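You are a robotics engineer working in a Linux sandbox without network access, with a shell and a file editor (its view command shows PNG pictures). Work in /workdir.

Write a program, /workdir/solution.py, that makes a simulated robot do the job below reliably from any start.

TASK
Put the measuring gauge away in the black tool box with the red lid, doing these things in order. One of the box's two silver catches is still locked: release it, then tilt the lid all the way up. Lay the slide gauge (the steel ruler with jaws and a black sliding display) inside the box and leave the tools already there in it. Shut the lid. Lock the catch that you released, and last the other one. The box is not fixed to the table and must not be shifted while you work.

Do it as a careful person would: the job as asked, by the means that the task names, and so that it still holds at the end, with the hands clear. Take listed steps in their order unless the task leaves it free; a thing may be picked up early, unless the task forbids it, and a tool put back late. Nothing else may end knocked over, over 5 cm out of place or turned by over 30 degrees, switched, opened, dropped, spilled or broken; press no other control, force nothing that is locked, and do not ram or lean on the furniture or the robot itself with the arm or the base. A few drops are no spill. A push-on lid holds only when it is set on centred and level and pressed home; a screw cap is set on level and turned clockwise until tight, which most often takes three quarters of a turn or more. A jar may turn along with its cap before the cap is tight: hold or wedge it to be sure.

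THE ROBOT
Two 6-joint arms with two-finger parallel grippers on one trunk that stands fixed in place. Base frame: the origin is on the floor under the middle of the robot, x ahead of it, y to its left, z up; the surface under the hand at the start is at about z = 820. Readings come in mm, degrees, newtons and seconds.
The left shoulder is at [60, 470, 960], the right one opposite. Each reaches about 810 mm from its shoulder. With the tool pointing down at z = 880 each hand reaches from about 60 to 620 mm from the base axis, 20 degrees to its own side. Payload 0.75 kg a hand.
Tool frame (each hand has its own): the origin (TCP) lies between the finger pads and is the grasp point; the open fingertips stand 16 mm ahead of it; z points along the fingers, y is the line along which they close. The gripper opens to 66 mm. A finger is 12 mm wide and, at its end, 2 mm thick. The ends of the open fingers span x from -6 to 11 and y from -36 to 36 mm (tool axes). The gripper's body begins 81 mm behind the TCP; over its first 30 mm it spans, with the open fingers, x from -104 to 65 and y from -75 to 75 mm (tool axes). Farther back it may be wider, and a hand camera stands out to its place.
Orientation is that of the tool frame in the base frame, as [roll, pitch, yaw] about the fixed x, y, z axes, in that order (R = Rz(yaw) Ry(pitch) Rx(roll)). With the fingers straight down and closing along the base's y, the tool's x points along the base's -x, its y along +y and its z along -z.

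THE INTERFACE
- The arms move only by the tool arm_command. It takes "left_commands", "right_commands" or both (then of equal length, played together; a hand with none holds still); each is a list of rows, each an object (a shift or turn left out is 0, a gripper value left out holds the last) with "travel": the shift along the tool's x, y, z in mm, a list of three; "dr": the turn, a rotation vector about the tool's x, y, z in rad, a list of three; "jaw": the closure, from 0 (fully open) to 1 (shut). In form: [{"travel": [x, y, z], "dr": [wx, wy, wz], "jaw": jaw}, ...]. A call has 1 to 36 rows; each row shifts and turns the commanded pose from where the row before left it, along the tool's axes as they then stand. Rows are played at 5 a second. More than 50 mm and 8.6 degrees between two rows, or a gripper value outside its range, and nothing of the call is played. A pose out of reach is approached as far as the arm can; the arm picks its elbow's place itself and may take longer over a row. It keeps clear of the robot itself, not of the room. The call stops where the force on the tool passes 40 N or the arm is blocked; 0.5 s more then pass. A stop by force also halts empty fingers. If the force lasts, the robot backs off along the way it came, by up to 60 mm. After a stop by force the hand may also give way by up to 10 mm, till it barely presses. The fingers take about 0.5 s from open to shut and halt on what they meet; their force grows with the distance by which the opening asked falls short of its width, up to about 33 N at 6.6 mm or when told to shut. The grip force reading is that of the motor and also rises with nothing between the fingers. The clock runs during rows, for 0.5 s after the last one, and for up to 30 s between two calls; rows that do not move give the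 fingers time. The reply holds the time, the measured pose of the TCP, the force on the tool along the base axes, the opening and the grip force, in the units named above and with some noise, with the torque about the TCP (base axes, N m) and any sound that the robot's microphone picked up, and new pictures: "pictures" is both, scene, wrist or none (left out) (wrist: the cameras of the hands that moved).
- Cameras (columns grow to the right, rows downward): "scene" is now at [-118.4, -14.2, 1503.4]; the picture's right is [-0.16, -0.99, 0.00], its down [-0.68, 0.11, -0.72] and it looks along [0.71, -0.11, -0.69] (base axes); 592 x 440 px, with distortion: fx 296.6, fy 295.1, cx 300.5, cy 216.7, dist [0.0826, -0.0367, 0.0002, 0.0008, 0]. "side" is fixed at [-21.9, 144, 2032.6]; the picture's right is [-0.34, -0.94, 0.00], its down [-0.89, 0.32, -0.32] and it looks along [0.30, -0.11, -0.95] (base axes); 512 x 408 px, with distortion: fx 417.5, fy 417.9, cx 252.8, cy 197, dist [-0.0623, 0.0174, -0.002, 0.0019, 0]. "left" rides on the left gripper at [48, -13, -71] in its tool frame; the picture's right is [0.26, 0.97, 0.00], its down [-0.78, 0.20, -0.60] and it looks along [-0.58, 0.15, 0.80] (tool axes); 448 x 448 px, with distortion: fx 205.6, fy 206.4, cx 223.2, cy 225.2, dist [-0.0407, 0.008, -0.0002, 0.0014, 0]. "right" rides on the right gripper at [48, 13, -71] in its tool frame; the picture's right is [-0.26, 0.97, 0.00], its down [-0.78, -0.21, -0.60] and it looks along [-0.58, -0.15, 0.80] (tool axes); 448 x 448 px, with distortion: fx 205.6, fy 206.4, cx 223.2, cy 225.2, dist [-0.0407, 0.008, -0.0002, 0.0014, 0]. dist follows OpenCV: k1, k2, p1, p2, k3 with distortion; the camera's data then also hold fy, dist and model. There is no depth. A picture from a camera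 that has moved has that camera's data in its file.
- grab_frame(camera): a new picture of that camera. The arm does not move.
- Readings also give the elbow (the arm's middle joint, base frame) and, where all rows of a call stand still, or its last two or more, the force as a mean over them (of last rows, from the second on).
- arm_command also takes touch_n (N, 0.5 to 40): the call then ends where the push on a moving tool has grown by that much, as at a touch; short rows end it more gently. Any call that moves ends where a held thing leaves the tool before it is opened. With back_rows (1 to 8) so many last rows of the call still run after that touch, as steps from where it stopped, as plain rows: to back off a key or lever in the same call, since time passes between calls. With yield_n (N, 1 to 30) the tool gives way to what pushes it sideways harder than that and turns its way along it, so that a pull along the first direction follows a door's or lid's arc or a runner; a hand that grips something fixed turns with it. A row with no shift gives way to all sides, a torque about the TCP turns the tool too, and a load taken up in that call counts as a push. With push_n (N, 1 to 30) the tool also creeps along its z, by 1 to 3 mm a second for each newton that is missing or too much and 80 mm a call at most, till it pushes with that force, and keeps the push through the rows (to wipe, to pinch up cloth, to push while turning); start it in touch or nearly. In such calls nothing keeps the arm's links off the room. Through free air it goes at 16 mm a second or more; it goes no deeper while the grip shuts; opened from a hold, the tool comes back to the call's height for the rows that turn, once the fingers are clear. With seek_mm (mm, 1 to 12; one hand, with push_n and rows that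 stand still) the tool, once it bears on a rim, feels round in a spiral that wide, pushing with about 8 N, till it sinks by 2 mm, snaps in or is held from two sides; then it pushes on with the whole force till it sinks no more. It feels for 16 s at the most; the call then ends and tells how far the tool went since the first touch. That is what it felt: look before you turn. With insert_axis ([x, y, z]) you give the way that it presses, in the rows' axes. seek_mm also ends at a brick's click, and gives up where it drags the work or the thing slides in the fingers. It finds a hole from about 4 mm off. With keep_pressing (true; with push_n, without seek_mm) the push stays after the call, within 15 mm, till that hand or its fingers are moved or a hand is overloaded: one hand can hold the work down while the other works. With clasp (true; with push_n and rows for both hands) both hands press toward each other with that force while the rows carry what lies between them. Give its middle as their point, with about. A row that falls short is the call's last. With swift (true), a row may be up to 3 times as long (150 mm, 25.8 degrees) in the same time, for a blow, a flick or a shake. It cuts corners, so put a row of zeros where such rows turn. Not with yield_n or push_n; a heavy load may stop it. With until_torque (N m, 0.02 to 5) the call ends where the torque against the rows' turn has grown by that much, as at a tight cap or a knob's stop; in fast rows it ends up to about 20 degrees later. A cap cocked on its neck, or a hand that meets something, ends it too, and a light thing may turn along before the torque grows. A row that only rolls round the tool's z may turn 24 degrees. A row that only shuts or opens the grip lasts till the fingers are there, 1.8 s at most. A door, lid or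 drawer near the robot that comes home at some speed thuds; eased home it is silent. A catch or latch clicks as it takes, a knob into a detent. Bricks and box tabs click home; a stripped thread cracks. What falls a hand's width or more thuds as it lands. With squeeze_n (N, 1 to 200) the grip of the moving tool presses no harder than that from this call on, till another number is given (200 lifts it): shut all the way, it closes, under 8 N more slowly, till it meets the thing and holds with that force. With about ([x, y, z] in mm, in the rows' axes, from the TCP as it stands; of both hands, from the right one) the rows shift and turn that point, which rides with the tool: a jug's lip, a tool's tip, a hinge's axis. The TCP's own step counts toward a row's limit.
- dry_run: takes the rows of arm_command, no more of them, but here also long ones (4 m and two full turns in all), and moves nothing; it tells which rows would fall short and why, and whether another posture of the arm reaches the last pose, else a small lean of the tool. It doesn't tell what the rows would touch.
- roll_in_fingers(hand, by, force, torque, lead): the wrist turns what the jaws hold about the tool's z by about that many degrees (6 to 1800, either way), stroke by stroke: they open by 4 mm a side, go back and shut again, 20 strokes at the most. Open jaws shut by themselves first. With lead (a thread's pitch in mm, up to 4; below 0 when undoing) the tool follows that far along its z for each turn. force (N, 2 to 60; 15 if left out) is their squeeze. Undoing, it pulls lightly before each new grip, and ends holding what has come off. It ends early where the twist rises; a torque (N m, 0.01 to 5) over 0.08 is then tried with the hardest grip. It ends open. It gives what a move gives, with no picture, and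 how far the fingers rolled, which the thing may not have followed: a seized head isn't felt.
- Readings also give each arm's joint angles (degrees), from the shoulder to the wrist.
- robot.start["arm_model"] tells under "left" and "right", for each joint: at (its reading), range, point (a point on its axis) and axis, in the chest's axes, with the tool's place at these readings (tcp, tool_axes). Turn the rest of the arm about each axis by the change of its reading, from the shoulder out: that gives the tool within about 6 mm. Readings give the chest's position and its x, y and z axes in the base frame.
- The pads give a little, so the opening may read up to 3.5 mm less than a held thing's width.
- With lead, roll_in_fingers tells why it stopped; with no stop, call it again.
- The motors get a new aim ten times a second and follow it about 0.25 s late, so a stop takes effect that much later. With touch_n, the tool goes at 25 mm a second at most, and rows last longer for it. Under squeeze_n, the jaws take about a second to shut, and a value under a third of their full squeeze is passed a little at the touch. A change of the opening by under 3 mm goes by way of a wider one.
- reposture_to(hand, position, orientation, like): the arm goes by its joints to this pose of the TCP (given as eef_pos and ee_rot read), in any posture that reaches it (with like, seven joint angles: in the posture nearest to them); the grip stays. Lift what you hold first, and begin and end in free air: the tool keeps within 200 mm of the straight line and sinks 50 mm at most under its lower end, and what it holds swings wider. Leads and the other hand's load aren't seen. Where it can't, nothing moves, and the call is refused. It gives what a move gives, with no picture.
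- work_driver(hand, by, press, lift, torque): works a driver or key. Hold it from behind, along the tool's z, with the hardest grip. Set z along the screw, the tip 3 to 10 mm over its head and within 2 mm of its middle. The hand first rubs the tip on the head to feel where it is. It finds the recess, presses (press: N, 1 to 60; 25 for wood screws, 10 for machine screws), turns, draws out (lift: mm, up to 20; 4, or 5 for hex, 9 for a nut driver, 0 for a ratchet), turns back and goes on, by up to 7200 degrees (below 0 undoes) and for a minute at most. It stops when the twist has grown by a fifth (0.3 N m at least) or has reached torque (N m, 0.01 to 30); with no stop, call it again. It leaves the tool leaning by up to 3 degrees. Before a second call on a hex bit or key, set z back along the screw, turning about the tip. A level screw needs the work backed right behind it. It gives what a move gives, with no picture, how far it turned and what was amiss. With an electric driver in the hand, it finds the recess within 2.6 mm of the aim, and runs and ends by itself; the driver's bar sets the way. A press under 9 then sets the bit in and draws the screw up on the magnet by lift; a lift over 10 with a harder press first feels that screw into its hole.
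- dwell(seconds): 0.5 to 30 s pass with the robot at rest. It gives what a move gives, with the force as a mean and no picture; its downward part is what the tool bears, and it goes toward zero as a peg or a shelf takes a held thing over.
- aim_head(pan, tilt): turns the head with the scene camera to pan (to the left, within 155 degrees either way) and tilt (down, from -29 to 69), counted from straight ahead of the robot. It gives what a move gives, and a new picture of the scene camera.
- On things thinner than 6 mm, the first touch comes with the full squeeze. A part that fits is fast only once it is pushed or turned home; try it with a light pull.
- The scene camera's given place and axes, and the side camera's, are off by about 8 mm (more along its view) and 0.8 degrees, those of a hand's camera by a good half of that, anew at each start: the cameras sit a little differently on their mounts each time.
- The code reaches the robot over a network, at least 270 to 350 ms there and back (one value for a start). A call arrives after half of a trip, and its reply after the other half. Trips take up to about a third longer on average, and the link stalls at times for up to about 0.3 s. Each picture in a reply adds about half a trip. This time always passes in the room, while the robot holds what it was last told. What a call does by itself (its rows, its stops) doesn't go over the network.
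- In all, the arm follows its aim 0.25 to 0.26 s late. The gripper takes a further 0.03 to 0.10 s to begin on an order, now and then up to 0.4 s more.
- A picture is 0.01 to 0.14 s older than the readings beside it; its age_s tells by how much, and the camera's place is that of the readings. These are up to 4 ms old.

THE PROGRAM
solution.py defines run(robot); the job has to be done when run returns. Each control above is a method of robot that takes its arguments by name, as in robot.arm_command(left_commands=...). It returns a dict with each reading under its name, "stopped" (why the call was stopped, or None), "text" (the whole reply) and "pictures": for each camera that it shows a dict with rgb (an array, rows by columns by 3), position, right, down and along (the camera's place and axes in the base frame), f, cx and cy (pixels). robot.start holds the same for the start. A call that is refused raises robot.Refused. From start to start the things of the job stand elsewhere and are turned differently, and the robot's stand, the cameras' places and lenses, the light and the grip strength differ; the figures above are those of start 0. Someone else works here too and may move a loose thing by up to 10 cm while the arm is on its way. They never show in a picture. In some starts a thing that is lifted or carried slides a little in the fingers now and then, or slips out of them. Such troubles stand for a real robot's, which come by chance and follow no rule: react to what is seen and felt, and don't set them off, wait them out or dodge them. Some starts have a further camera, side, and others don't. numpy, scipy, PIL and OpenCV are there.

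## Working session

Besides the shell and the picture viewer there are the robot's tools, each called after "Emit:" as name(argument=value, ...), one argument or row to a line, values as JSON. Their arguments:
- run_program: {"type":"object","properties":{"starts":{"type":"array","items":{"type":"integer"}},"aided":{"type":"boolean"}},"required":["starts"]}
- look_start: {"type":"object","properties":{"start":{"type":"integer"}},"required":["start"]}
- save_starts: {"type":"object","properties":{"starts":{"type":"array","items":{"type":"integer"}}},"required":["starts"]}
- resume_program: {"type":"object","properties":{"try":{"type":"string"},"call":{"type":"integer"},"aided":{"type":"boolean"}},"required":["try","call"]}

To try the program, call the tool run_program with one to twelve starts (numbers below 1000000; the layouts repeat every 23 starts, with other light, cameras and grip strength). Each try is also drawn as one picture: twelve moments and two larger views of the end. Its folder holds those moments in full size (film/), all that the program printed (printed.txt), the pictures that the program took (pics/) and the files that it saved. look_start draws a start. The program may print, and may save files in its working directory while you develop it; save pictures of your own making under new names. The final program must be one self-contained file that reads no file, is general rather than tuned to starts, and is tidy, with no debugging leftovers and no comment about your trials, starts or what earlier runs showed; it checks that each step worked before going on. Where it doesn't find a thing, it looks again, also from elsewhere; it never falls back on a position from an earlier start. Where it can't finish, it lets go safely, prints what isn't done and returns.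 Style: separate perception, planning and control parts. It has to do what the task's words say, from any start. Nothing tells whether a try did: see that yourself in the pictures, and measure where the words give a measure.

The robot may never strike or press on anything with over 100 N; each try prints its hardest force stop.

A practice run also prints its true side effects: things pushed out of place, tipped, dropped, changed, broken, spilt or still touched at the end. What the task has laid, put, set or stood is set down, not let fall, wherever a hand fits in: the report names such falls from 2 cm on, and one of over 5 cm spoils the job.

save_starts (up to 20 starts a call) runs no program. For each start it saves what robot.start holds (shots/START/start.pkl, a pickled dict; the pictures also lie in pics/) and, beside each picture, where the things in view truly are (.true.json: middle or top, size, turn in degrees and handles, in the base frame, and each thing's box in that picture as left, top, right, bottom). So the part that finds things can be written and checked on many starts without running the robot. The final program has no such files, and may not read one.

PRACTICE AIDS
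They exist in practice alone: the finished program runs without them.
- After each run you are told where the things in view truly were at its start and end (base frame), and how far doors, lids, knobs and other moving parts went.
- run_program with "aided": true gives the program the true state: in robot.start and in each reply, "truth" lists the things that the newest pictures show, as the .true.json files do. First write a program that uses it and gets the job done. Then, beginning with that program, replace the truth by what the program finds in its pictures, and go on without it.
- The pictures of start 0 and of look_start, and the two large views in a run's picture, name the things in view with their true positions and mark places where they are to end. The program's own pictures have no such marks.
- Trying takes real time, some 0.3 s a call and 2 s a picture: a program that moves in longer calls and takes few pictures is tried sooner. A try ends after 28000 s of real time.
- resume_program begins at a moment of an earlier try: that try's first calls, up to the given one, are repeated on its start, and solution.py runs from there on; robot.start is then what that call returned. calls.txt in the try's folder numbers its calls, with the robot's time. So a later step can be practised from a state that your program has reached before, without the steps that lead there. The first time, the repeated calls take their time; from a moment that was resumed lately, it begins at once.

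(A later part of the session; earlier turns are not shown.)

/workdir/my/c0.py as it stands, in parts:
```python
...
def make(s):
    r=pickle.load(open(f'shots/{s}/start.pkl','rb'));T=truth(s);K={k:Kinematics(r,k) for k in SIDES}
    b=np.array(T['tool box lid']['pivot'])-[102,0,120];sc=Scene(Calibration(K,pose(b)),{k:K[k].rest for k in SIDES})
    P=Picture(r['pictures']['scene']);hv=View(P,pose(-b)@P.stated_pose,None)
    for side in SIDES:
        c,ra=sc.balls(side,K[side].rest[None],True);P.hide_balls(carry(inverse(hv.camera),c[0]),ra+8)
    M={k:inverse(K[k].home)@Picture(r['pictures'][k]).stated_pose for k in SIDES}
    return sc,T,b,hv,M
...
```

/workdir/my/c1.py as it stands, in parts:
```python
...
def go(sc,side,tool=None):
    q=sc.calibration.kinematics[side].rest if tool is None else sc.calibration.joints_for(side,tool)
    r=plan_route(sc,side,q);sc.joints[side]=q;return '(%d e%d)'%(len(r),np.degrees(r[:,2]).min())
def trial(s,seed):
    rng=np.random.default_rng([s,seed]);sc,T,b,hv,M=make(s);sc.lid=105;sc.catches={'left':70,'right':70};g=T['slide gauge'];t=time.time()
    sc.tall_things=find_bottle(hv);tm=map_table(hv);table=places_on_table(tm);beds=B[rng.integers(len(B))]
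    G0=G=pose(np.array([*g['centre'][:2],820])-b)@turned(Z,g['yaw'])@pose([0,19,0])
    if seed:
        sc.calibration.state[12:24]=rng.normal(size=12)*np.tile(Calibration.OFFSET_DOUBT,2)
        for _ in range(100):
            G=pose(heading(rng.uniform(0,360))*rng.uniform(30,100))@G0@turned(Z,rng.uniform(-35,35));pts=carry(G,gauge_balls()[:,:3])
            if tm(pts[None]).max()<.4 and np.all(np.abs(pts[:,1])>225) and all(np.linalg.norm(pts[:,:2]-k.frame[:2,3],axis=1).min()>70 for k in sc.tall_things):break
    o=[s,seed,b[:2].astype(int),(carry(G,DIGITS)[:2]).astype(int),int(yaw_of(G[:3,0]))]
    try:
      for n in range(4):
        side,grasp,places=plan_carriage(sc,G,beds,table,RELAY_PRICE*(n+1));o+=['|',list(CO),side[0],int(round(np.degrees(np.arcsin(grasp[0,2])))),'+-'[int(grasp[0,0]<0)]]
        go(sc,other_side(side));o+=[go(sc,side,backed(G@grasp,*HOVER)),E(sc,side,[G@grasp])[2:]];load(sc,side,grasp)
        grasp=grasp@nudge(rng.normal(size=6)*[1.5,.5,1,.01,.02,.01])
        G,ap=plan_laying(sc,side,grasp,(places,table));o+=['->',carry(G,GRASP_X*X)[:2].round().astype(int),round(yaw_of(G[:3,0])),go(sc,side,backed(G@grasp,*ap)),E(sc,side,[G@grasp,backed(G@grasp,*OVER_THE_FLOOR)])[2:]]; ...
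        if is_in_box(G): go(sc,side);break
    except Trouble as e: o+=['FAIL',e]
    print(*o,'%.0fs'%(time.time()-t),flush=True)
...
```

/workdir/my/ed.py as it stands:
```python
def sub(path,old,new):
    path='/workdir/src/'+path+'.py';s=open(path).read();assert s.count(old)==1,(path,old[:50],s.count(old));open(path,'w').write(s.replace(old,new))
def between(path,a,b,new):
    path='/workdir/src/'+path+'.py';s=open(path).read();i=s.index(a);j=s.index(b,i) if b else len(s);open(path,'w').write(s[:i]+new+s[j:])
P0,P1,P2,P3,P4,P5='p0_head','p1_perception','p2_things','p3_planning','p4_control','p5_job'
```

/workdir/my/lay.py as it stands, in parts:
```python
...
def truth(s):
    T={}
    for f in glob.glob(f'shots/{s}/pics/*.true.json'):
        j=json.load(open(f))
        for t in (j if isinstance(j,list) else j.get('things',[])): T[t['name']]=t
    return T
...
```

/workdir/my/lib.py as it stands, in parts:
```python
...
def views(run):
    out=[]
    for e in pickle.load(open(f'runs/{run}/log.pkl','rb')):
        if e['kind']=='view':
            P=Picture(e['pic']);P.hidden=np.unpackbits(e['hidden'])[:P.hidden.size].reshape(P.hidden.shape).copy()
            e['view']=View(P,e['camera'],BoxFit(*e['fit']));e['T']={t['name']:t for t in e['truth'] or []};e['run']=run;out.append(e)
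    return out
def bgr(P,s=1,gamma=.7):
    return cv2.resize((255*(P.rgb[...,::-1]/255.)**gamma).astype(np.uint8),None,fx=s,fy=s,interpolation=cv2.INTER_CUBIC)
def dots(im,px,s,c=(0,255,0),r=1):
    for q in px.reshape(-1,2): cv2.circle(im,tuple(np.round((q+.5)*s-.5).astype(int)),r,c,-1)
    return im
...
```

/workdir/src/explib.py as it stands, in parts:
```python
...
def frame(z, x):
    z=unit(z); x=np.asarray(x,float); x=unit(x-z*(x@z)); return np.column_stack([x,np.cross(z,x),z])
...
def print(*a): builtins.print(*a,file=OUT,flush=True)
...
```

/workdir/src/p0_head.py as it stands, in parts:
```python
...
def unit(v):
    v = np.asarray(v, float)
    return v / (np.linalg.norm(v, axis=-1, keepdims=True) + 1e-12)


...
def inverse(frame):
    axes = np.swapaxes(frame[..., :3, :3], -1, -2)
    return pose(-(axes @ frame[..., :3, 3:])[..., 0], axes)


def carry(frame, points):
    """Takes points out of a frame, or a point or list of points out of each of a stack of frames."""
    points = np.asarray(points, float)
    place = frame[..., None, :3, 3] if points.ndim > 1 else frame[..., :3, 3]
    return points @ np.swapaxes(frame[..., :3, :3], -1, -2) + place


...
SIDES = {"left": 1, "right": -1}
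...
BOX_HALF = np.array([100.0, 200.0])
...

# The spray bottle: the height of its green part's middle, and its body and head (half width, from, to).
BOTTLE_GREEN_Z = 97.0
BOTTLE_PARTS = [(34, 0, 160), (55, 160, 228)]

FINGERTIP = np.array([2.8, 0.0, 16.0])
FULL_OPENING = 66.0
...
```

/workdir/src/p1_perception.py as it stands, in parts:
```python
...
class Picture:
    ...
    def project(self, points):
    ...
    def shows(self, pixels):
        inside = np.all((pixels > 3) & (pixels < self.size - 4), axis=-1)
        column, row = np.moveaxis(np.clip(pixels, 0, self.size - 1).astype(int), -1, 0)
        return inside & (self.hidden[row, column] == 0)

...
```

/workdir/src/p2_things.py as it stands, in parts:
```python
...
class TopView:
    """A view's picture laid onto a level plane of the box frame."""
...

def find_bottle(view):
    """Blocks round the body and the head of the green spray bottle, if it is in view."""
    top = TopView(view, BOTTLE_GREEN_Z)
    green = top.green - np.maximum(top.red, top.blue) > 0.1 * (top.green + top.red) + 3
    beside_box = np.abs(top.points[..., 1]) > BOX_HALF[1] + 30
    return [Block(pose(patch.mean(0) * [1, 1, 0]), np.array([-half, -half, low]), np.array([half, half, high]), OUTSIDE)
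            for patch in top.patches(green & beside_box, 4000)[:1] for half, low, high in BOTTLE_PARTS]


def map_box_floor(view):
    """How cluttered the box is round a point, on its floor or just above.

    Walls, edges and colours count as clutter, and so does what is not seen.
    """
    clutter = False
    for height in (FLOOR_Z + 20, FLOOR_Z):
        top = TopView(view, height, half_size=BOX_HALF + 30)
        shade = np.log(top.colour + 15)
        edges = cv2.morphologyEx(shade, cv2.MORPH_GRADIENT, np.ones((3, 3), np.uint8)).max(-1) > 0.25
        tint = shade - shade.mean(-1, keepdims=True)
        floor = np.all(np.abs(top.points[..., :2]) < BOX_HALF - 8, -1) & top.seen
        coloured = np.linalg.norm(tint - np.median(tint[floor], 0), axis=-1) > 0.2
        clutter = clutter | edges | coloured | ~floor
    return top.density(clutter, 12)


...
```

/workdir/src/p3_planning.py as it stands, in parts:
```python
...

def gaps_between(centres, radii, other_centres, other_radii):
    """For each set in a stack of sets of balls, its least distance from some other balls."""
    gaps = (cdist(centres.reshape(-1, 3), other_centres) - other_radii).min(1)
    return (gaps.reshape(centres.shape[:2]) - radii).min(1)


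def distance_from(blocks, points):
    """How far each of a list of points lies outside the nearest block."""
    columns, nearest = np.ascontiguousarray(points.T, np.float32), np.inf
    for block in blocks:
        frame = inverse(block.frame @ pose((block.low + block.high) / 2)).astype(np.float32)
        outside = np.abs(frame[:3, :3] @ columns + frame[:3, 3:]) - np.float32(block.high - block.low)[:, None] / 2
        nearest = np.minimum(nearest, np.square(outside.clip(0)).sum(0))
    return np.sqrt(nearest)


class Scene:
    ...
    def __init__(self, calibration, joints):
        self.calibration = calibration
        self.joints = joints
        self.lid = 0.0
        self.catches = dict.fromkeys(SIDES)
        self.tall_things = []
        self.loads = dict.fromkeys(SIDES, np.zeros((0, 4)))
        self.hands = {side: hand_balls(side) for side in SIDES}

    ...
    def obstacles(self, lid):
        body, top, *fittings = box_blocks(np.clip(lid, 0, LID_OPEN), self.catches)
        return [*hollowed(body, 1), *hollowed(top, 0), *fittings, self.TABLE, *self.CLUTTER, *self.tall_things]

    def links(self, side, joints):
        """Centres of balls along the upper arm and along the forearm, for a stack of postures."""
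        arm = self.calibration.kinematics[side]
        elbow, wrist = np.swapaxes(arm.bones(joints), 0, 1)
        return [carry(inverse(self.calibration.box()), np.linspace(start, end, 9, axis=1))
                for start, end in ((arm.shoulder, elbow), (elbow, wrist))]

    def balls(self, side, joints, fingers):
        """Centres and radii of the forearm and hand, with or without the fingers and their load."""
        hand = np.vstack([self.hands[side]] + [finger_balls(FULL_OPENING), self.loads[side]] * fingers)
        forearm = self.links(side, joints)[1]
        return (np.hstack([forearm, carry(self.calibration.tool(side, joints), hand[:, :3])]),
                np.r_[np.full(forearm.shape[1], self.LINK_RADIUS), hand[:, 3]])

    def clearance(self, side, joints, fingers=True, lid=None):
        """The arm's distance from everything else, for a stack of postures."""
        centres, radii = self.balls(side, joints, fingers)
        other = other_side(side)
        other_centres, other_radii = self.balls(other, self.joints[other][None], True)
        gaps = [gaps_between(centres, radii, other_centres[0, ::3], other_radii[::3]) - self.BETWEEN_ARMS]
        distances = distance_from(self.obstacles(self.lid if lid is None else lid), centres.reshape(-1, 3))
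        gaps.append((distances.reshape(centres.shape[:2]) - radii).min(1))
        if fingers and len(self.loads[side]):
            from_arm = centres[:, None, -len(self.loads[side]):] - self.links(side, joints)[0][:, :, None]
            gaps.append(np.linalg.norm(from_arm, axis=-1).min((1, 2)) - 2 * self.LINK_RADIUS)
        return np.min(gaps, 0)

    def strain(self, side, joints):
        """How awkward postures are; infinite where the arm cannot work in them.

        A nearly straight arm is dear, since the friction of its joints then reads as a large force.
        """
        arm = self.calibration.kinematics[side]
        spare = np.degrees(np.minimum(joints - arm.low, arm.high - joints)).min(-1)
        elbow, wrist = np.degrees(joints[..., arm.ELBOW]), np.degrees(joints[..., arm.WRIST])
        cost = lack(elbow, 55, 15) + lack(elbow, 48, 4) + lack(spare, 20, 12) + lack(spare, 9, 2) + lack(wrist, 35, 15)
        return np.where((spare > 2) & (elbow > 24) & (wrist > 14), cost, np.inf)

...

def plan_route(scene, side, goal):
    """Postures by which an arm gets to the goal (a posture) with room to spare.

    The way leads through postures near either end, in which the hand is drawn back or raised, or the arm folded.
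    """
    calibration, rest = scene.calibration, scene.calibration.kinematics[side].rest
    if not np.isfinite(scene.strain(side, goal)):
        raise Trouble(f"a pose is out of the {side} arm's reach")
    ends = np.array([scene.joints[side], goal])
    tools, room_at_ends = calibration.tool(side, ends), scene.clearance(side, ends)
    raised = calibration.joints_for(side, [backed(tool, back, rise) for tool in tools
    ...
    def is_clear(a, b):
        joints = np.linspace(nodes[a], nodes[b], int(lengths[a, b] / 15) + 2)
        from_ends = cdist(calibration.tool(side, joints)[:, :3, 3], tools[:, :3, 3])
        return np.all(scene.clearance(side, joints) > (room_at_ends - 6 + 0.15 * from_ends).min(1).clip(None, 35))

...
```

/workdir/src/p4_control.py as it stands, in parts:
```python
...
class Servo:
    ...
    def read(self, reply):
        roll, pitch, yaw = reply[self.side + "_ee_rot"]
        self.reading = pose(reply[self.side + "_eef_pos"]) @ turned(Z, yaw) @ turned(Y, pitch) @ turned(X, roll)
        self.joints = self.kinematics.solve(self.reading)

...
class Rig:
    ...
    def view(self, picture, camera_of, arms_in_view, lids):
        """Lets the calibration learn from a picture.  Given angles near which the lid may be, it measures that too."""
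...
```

```bash
cd /workdir && cat > my/b5.py <<'EOF'
exec(open('my/c0.py').read().split("if __name__")[0])
for s in range(40):
    sc,T,b,hv,M=make(s);B=find_bottle(hv)
    print(s,(B[0].frame[:2,3]+b[:2]).round() if B else None,T.get('spray bottle',{}).get('centre',[0,0])[:2],T.get('spray bottle',{}).get('yaw'),end=' | ')
print(truth(0)['spray bottle'],truth(0)['spray bottle trigger'])
for run in sorted(glob.glob('runs/012*')):
    V=views(run[5:]);h=[e for e in V if e['side'] is None and 'views_of_table' in e['where']][0];B=find_bottle(h['view']);print(carry(h['box'],B[0].frame[:3,3])[:2].round(),h['T'].get('spray bottle',{}).get('centre'),end=' | ')
ims=[]
for run in ['012_start17','012_start9','012_start22']:
    V=views(run);h=[e for e in V if e['side'] is None and 'views_of_table' in e['where']][0];c=find_bottle(h['view'])[0].frame[:3,3]
    best=sorted(V,key=lambda e:np.linalg.norm(e['camera'][:3,3]-c)+1e3*(not e['view'].picture.shows(e['view'].picture.project(carry(inverse(e['camera']),[c,c+220*Z]))).all() or carry(inverse(e['camera']),c)[2]<0))[0]
    P=best['view'].picture;im=bgr(P);side=unit(np.cross(Z,c-best['camera'][:3,3]))
    ims.append(dots(im,P.project(carry(inverse(best['camera']),[c+z*Z+k*r*side for r,a,b_ in BOTTLE_PARTS for z in np.linspace(a,b_,8) for k in(-1,1)])),1,(0,0,255)))
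cv2.imwrite('my/a.png',np.hstack([i[:440,-448:] for i in ims]))
EOF
OMP_NUM_THREADS=1 timeout 500 python3 my/b5.py
```

```text
0 [ 602. -480.] [620.0, -490.0] 110.0 | 1 [ 612. -489.] [620.0, -490.0] 110.0 | 2 [ 635. -490.] [0, 0] None | 3 [ 609. -508.] [620.0, -540.0] 110.0 | 4 [ 584. -479.] [620.0, -490.0] 110.0 | 5 [ 649. -416.] [670.0, -440.0] 110.0 | 6 [ 595. -473.] [620.0, -490.0] 110.0 | 7 [ 603. -478.] [620.0, -490.0] 110.0 | 8 [ 634. -493.] [620.0, -490.0] 110.0 | 9 [ 623. -426.] [620.0, -440.0] 110.0 | 10 [ 729. -413.] [0, 0] None | 11 [ 665. -489.] [670.0, -490.0] 110.0 | 12 [ 638. -539.] [620.0, -540.0] 110.0 | 13 [ 644. -497.] [620.0, -490.0] 110.0 | 14 [ 619. -477.] [620.0, -490.0] 110.0 | 15 [ 612. -483.] [620.0, -490.0] 110.0 | 16 [ 676. -522.] [0, 0] None | 17 [ 629. -487.] [620.0, -490.0] 110.0 | 18 [ 611. -519.] [620.0, -540.0] 110.0 | 19 [ 601. -645.] [0, 0] None | 20 [ 656. -464.] [670.0, -490.0] 110.0 | 21 [ 632. -523.] [620.0, -540.0] 110.0 | 22 [ 604. -473.] [620.0, -490.0] 110.0 | 23 [ 597. -487.] [620.0, -490.0] 110.0 | 24 [ 604. -461.] [620.0, -490.0] 110.0 | 25 [ 661. -520.] [0, 0] None | 26 [ 612. -528.] [620.0, -540.0] 110.0 | 27 [ 628. -469.] [620.0, -490.0] 110.0 | 28 [ 649. -413.] [670.0, -440.0] 110.0 | 29 [ 578. -472.] [620.0, -490.0] 110.0 | 30 [ 635. -477.] [620.0, -490.0] 110.0 | 31 [ 593. -447.] [620.0, -490.0] 110.0 | 32 [ 628. -436.] [620.0, -440.0] 110.0 | 33 [ 785. -436.] [0, 0] None | 34 [ 634. -455.] [670.0, -490.0] 110.0 | 35 [ 627. -521.] [620.0, -540.0] 110.0 | 36 [ 600. -479.] [620.0, -490.0] 110.0 | 37 [ 599. -452.] [620.0, -490.0] 110.0 | 38 [ 611. -476.] [620.0, -490.0] 110.0 | 39 [ 632. -514.] [0, 0] None | {'name': 'spray bottle', 'centre': [620.0, -490.0, 932.0], 'size': [99.0, 52.0, 225.0], 'yaw': 110.0, 'tilt': 0,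 'foot_top_z': [820.0, 1045.0]} {'name': 'spray bottle trigger', 'centre': [630.0, -519.0, 1000.0], 'handles': [[633.0, -525.0, 995.0]], 'moves': 'turns', 'axis': [0.94, 0.34, 0.0], 'pivot': [629.0, -515.0, 1023.0], 'now': -0.0, 'shut_open': [0.0, 20.0]}
[ 764. -417.] None | [ 618. -520.] [620.0, -540.0, 932.0] | [ 609. -479.] [620.0, -490.0, 932.0] | [ 616. -472.] [620.0, -490.0, 932.0] | [ 612. -471.] [620.0, -490.0, 932.0] | [ 608. -477.] [620.0, -490.0, 932.0] | [ 609. -466.] [620.0, -490.0, 932.0] | [ 657. -522.] None | [ 603. -475.] [620.0, -490.0, 932.0] | [ 611. -481.] [620.0, -490.0, 932.0] | [ 608. -476.] [620.0, -490.0, 932.0] | [ 603. -430.] [620.0, -440.0, 932.0] | 
```

View /workdir/my/a.png

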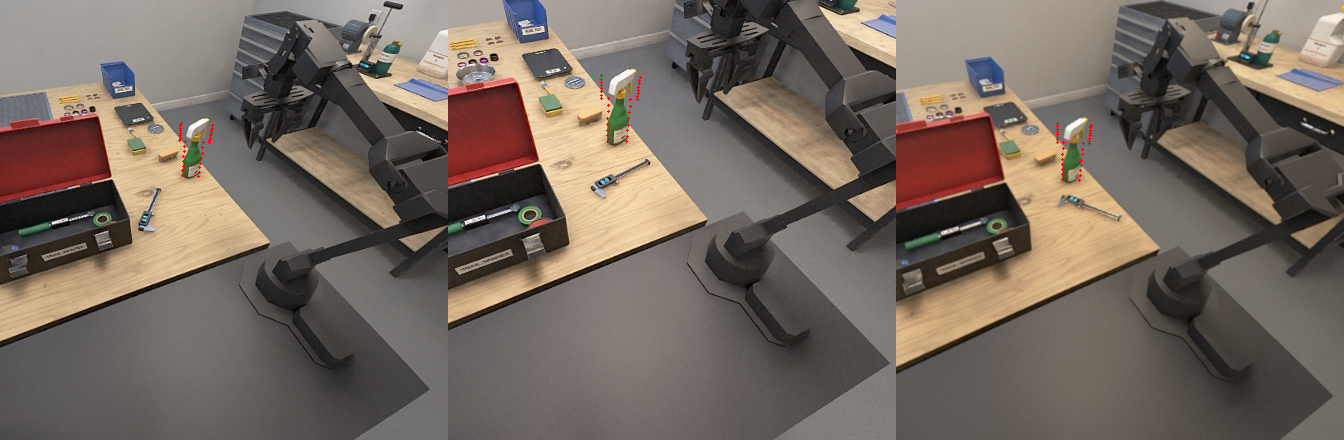

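```bash
cd /workdir && cat > my/e1.py <<'EOF'
from ed import *
between(P0,"# The spray bottle:","FINGERTIP =",'''# The spray bottle: the height of its green part's middle, and balls (x, y, z, radius) round its body and head.
BOTTLE_GREEN_Z = 97.0
BOTTLE_BALLS = np.array([(0, 0, z, 35.0) for z in range(0, 161, 20)] + [(0, 0, 195, 55)])
NO_BALLS = np.zeros((0, 4))

''')
between(P2,'def find_bottle','def map_box_floor','''def find_bottle(view):
    """Balls round the green spray bottle, if it is in view."""
    top = TopView(view, BOTTLE_GREEN_Z)
    green = top.green - np.maximum(top.red, top.blue) > 0.1 * (top.green + top.red) + 3
    patches = top.patches(green & (np.abs(top.points[..., 1]) > BOX_HALF[1] + 30), 4000)
    return BOTTLE_BALLS + [*patches[0].mean(0)[:2], 0, 0] if patches else NO_BALLS


''')
sub(P3,"self.tall_things = []","self.bottle = NO_BALLS")
sub(P3,"dict.fromkeys(SIDES, np.zeros((0, 4)))","dict.fromkeys(SIDES, NO_BALLS)")
sub(P3,", *self.CLUTTER, *self.tall_things]",", *self.CLUTTER]")
sub(P3,'''def gaps_between(centres, radii, other_centres, other_radii):
    """For each set in a stack of sets of balls, its least distance from some other balls."""
    gaps = (cdist(centres.reshape(-1, 3), other_centres) - other_radii).min(1)
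    return (gaps.reshape(centres.shape[:2]) - radii).min(1)


def distance_from(blocks, points):
    """How far each of a list of points lies outside the nearest block."""''','''def distance_from(blocks, balls, points):
    """How far each of a list of points lies outside the nearest block or ball."""''')
sub(P3,"    return np.sqrt(nearest)\n","    return np.minimum(np.sqrt(nearest), (cdist(balls[:, :3], points) - balls[:, 3:]).min(0))\n")
between(P3,'''        gaps = [gaps_between(''','''    def strain''','''        balls = np.vstack([self.bottle, np.c_[other_centres[0], other_radii + self.BETWEEN_ARMS][::3]])
        distances = distance_from(self.obstacles(self.lid if lid is None else lid), balls, centres.reshape(-1, 3))
        room = (distances.reshape(centres.shape[:2]) - radii).min(1)
        if fingers and len(self.loads[side]):
            from_upper_arm = centres[:, None, -len(self.loads[side]):] - self.links(side, joints)[0][:, :, None]
            room = np.minimum(room, np.linalg.norm(from_upper_arm, axis=-1).min((1, 2)) - 2 * self.LINK_RADIUS)
        return room

''')
sub(P3,'''def plan_route(scene, side, goal):
    """Postures by which an arm gets to the goal (a posture) with room to spare.
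''','''def plan_route(scene, side, goal, margin):
    """Postures by which an arm gets to the goal (a posture), keeping a margin wherever the two ends allow it.
''')
sub(P3,"return np.all(scene.clearance(side, joints) > (room_at_ends - 6 + 0.15 * from_ends).min(1).clip(None, 35))","return np.all(scene.clearance(side, joints) > (room_at_ends - 6 + margin * from_ends / 240).min(1, initial=margin))")
EOF
cd my && python3 e1.py && cd .. && python3 - <<'EOF'
s=open('/workdir/my/c1.py').read()
s=s.replace("sc.tall_things=","sc.bottle=").replace("k.frame[:2,3],axis=1).min()>70 for k in sc.tall_things","k[:2],axis=1).min()>55 for k in sc.bottle")
s=s.replace("    r=plan_route(sc,side,q);sc.joints[side]=q;return '(%d e%d)'%(len(r),","    try: r=plan_route(sc,side,q,35);f=''\n    except Trouble: r=plan_route(sc,side,q,12);f='TIGHT'\n    sc.joints[side]=q;return f+'(%d e%d)'%(len(r),")
open('/workdir/my/c1.py','w').write(s)
EOF
(OMP_NUM_THREADS=1 timeout 570 python3 my/c1.py "range(23)" "[7,2,8]" > my/o1.txt 2>&1 & OMP_NUM_THREADS=1 timeout 570 python3 my/c1.py "range(23)" "[4,5,6]" > my/o2.txt 2>&1; wait); cat my/o1.txt my/o2.txt | wc -l; cat my/o1.txt my/o2.txt | grep -E "FAIL|TIGHT|e[23][0-9][ )]|r[0-9] |\|.*\|.*\|" | cut -c1-260
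```

```text
138
16 7 [458 -30] [ -61 -266] -1 FAIL no hand has reach and room to carry the gauge 3s
22 7 [460 -11] [ 106 -405] -148 FAIL no hand has reach and room to carry the gauge 4s
14 2 [423  20] [ -66 -251] -13 FAIL no hand has reach and room to carry the gauge 6s
22 2 [460 -11] [  94 -422] -153 FAIL no hand has reach and room to carry the gauge 4s
3 4 [364 -30] [  56 -361] -17 | [1.7] r 0 - (1 e108) e113 r66 -> [  0 -12] 78 TIGHT(3 e47) e67 r18 10s
17 4 [460  57] [ -86 -293] -60 | [22.6, 14.9] r 5 - (1 e104) e109 r28 -> [-200    0] 90 (4 e34) e53 r24 | [2.3] l -15 - (2 e97) e106 r21 -> [ -6 -12] 82 (2 e49) e60 r18 12s
5 5 [369  70] [  79 -247] -15 FAIL no hand has reach and room to carry the gauge 6s
7 5 [460 -12] [  86 -385] -142 FAIL no hand has reach and room to carry the gauge 3s
9 6 [379  70] [ 191 -389] -110 | [7.5] r 15 + TIGHT(2 e42) e50 r50 -> [ -3 -24] 86 (2 e42) e51 r13 7s
18 6 [460   2] [ -85 -366] 10 | [5.7] r 15 - (1 e126) e132 r66 -> [ -3 -24] 82 (2 e39) e51 r12 4s
```

```bash
cd /workdir && cat runs/012*/out.txt | grep VIEW | awk '{k=$2; n[k]++; if($6<=0.55||$7<=40) bad[k]++; if(!(k in ms)||$6<ms[k]) ms[k]=$6; if(!(k in mc)||$7<mc[k]) mc[k]=$7} END{for(k in n) print k,n[k],"bad",bad[k]+0,"minshare",ms[k],"mincount",mc[k]}' | sort; grep -h "measure_catch" runs/012*/out.txt | awk '{print $2}' | sort -n | uniq -c | tr '\n' ';';  grep -h "measure_catch" runs/012*/out.txt | awk '{print $3}' | sort -n | head -5| tr '\n' ' '; grep -h '!!' runs/012*/out.txt | cut -d' ' -f6- | cut -c1-110 | sort | uniq -c; grep -h '??' runs/012*/out.txt | sed 's/[0-9.]\+/N/g' | cut -c1-200 | sort | uniq -c | sort -rn | head
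```

```text
__init__>__init__>head_view 12 bad 0 minshare 0.97 mincount 475
inspect_catch>look 24 bad 0 minshare 0.88 mincount 292
lay>check_grasp>look 45 bad 33 minshare 0.00 mincount 0
lock_catch>inspect_catch>look 10 bad 0 minshare 0.90 mincount 300
lock_catch>look 10 bad 0 minshare 0.92 mincount 187
open_lid>engage>look 24 bad 0 minshare 0.75 mincount 110
open_lid>look 24 bad 0 minshare 0.77 mincount 248
open_lid>measure_lid>look 24 bad 0 minshare 0.69 mincount 117
release_catch>inspect_catch>look 12 bad 0 minshare 0.90 mincount 301
release_catch>look 12 bad 0 minshare 0.89 mincount 177
search_gauge>views_of_table>look 19 bad 10 minshare 0.00 mincount 0
shut_lid>engage>look 10 bad 0 minshare 0.70 mincount 118
shut_lid>look 5 bad 0 minshare 0.70 mincount 120
shut_lid>measure_lid>look 10 bad 0 minshare 0.83 mincount 201
stow_gauge>overlook>look 12 bad 0 minshare 0.74 mincount 71
stow_gauge>pick>look 63 bad 53 minshare 0.00 mincount 0
views_of_table>look_with_head>head_view 12 bad 0 minshare 0.73 mincount 369
     22 0.0;      4 66.0;     20 70.0;0.51 0.51 0.52 0.52 0.52       1 None stopped in row 10 (right hand): the force on the tool passed its limit at 40 N (the readings are from aft
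      1 None stopped in row 15 (right hand): the force on the tool passed its limit at 40 N (the readings are from aft
      1 None stopped in row 7 (right hand): the held thing left the tool; the commanded pose is now the measured one
     10 click None
      3 thud None
      2    ?? ['stopped in row N (right hand): the force on the tool passed its limit at N N (the readings are from after the stop); the commanded pose is now the m']
      1    ?? ['stopped in row N (right hand): the held thing left the tool; the commanded pose is now the measured one']
```

```bash
cd /workdir && for s in 6 7 12 13 25; do echo == $s; grep -B2 -A2 thud runs/012_start$s/out.txt | grep -v '??' | cut -c1-130; done; echo; grep -A16 "shut_lid>measure_lid" runs/012_start7/out.txt | grep -v '??' | cut -c1-120 | head -16
```

```text
== 6
== 7
== 12
107 shut_lid>swing>move r [-99,2,200] e [0.5,0.7,1.8] F [2,2,5] l70.0 r70.0 t12.0 358,24 358,-196 G492,-24,830 y77.0 t0
108 shut_lid>swing>move r [-103,2,172] e [-0.2,0.4,0.4] F [3,4,6] l70.0 r70.0 t4.5 358,24 358,-196 G492,-24,830 y77.0 t0
   !! 109 thud None
109 shut_lid>swing>move r [-105,2,149] e [-0.8,0.6,3.7] F [2,4,7] l70.0 r70.0 t-0.0 358,24 358,-196 G492,-24,830 y77.0 t0
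110 shut_lid>leave>move r [-167,-20,158] e [2.1,1.7,3.2] F [4,13,-8] l70.0 r70.0 t-0.0 358,24 358,-196 G492,-24,830 y77.0 t0
== 13
108 shut_lid>swing>move r [-99,1,199] e [0.3,-0.7,0.7] F [1,4,4] l70.0 r70.0 t11.9 288,130 288,-90 G412,87,830 y86.0 t0
109 shut_lid>swing>move r [-103,1,172] e [0.3,-0.5,-0.1] F [2,6,2] l70.0 r70.0 t4.4 288,130 288,-90 G412,87,830 y86.0 t0
   !! 110 thud None
110 shut_lid>swing>move r [-104,3,148] e [-0.5,1.6,3.4] F [1,4,5] l70.0 r70.0 t-0.0 288,130 288,-90 G412,87,830 y86.0 t0
111 shut_lid>leave>move r [-170,-21,159] e [-0.6,1.2,4.3] F [-1,16,-6] l70.0 r70.0 t-0.0 288,130 288,-90 G412,87,830 y86.0 t0
== 25
166 shut_lid>swing>move l [-100,-1,200] e [-0.3,0.7,3.3] F [3,-4,4] l70.0 r70.0 t12.0 408,140 408,-80 G526,55,830 y90.0 t0
167 shut_lid>swing>move l [-103,-2,171] e [0.3,-0.4,-0.3] F [3,-3,5] l70.0 r70.0 t4.1 408,140 408,-80 G526,55,830 y90.0 t0
   !! 168 thud None
168 shut_lid>swing>move l [-104,-2,149] e [-0.1,-0.7,4.3] F [2,-4,6] l70.0 r70.0 t-0.0 408,140 408,-80 G526,55,830 y90.0 t0
169 shut_lid>leave>move l [-167,22,161] e [2.0,0.0,6.1] F [6,-15,-8] l70.0 r70.0 t-0.0 408,140 408,-80 G526,55,830 y90.0 t0

96 shut_lid>measure_lid>look VIEW r fit 0.92 210 lid 14.5 jump [-1.0,-0.8,0.2] box [462.0,-13.7] -0.2
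97 shut_lid>engage>move r [-144,-15,200] e [-3.4,-1.3,-3.9] F [-4,-14,2] l70.0 r70.0 t13.9 358,98 358,-122 G441,-2,830 y
98 shut_lid>engage>look VIEW r fit 0.87 180 lid 14.1 jump [0.1,-0.2,0.1] box [462.0,-13.7] -0.2
99 shut_lid>engage>move r [-135,-12,202] e [0.1,-0.5,-0.7] F [-3,-14,1] l70.0 r70.0 t13.7 358,98 358,-122 G441,-2,830 y-
100 shut_lid>engage>move r [-106,-2,199] e [0.1,-0.7,0.1] F [-5,-15,2] l70.0 r70.0 t13.6 358,98 358,-122 G441,-2,830 y-9
101 shut_lid>engage>move r [-99,1,198] e [0.4,-0.2,-0.1] F [-7,-15,2] l70.0 r70.0 t13.5 358,98 358,-122 G441,-2,830 y-99
102 shut_lid>swing>move r [-96,2,201] e [0.0,0.4,-8.9] F [-2,-2,-10] l70.0 r70.0 t13.5 358,98 358,-122 G441,-2,830 y-99.
103 shut_lid>swing>move r [-92,2,214] e [-0.2,0.7,-8.2] F [-2,1,-12] l70.0 r70.0 t16.3 358,98 358,-122 G441,-2,830 y-99.
104 swing>settle>move r [-91,2,221] e [1.0,0.3,-1.5] F [0,3,-11] l70.0 r70.0 t18.2 358,98 358,-122 G441,-2,830 y-99.0 t0
105 shut_lid>leave>move l [-37,241,196] e [2.0,0.7,3.2] F [14,-2,-7] l70.0 r70.0 t18.7 358,98 358,-122 G441,-2,830 y-99.
106 shut_lid>swing>move r [-99,1,199] e [-0.0,-0.9,1.8] F [1,4,4] l70.0 r70.0 t11.7 358,98 358,-122 G441,-2,830 y-99.0 t
107 shut_lid>swing>move r [-104,1,171] e [-0.4,-0.2,-0.3] F [2,3,3] l70.0 r70.0 t4.2 358,98 358,-122 G441,-2,830 y-99.0 
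108 shut_lid>swing>move r [-105,3,149] e [-0.6,1.5,4.4] F [1,4,6] l70.0 r70.0 t-0.0 358,98 358,-122 G441,-2,830 y-99.0 t
109 shut_lid>leave>move r [-168,-22,160] e [1.5,0.2,5.3] F [3,15,-6] l70.0 r70.0 t-0.0 358,98 358,-122 G441,-2,830 y-99.
110 shut_lid>measure_lid>look VIEW r fit 0.90 325 lid -0.0 jump [0.3,-0.3,-1.3] box [461.7,-13.1] -0.0
112 lock_catch>park r [-164,-458,331] e [-1.3,2.3,7.8] F [0,1,-10] l70.0 r70.0 t-0.0 358,98 358,-122 G441,-2,830 y-99.0 
```

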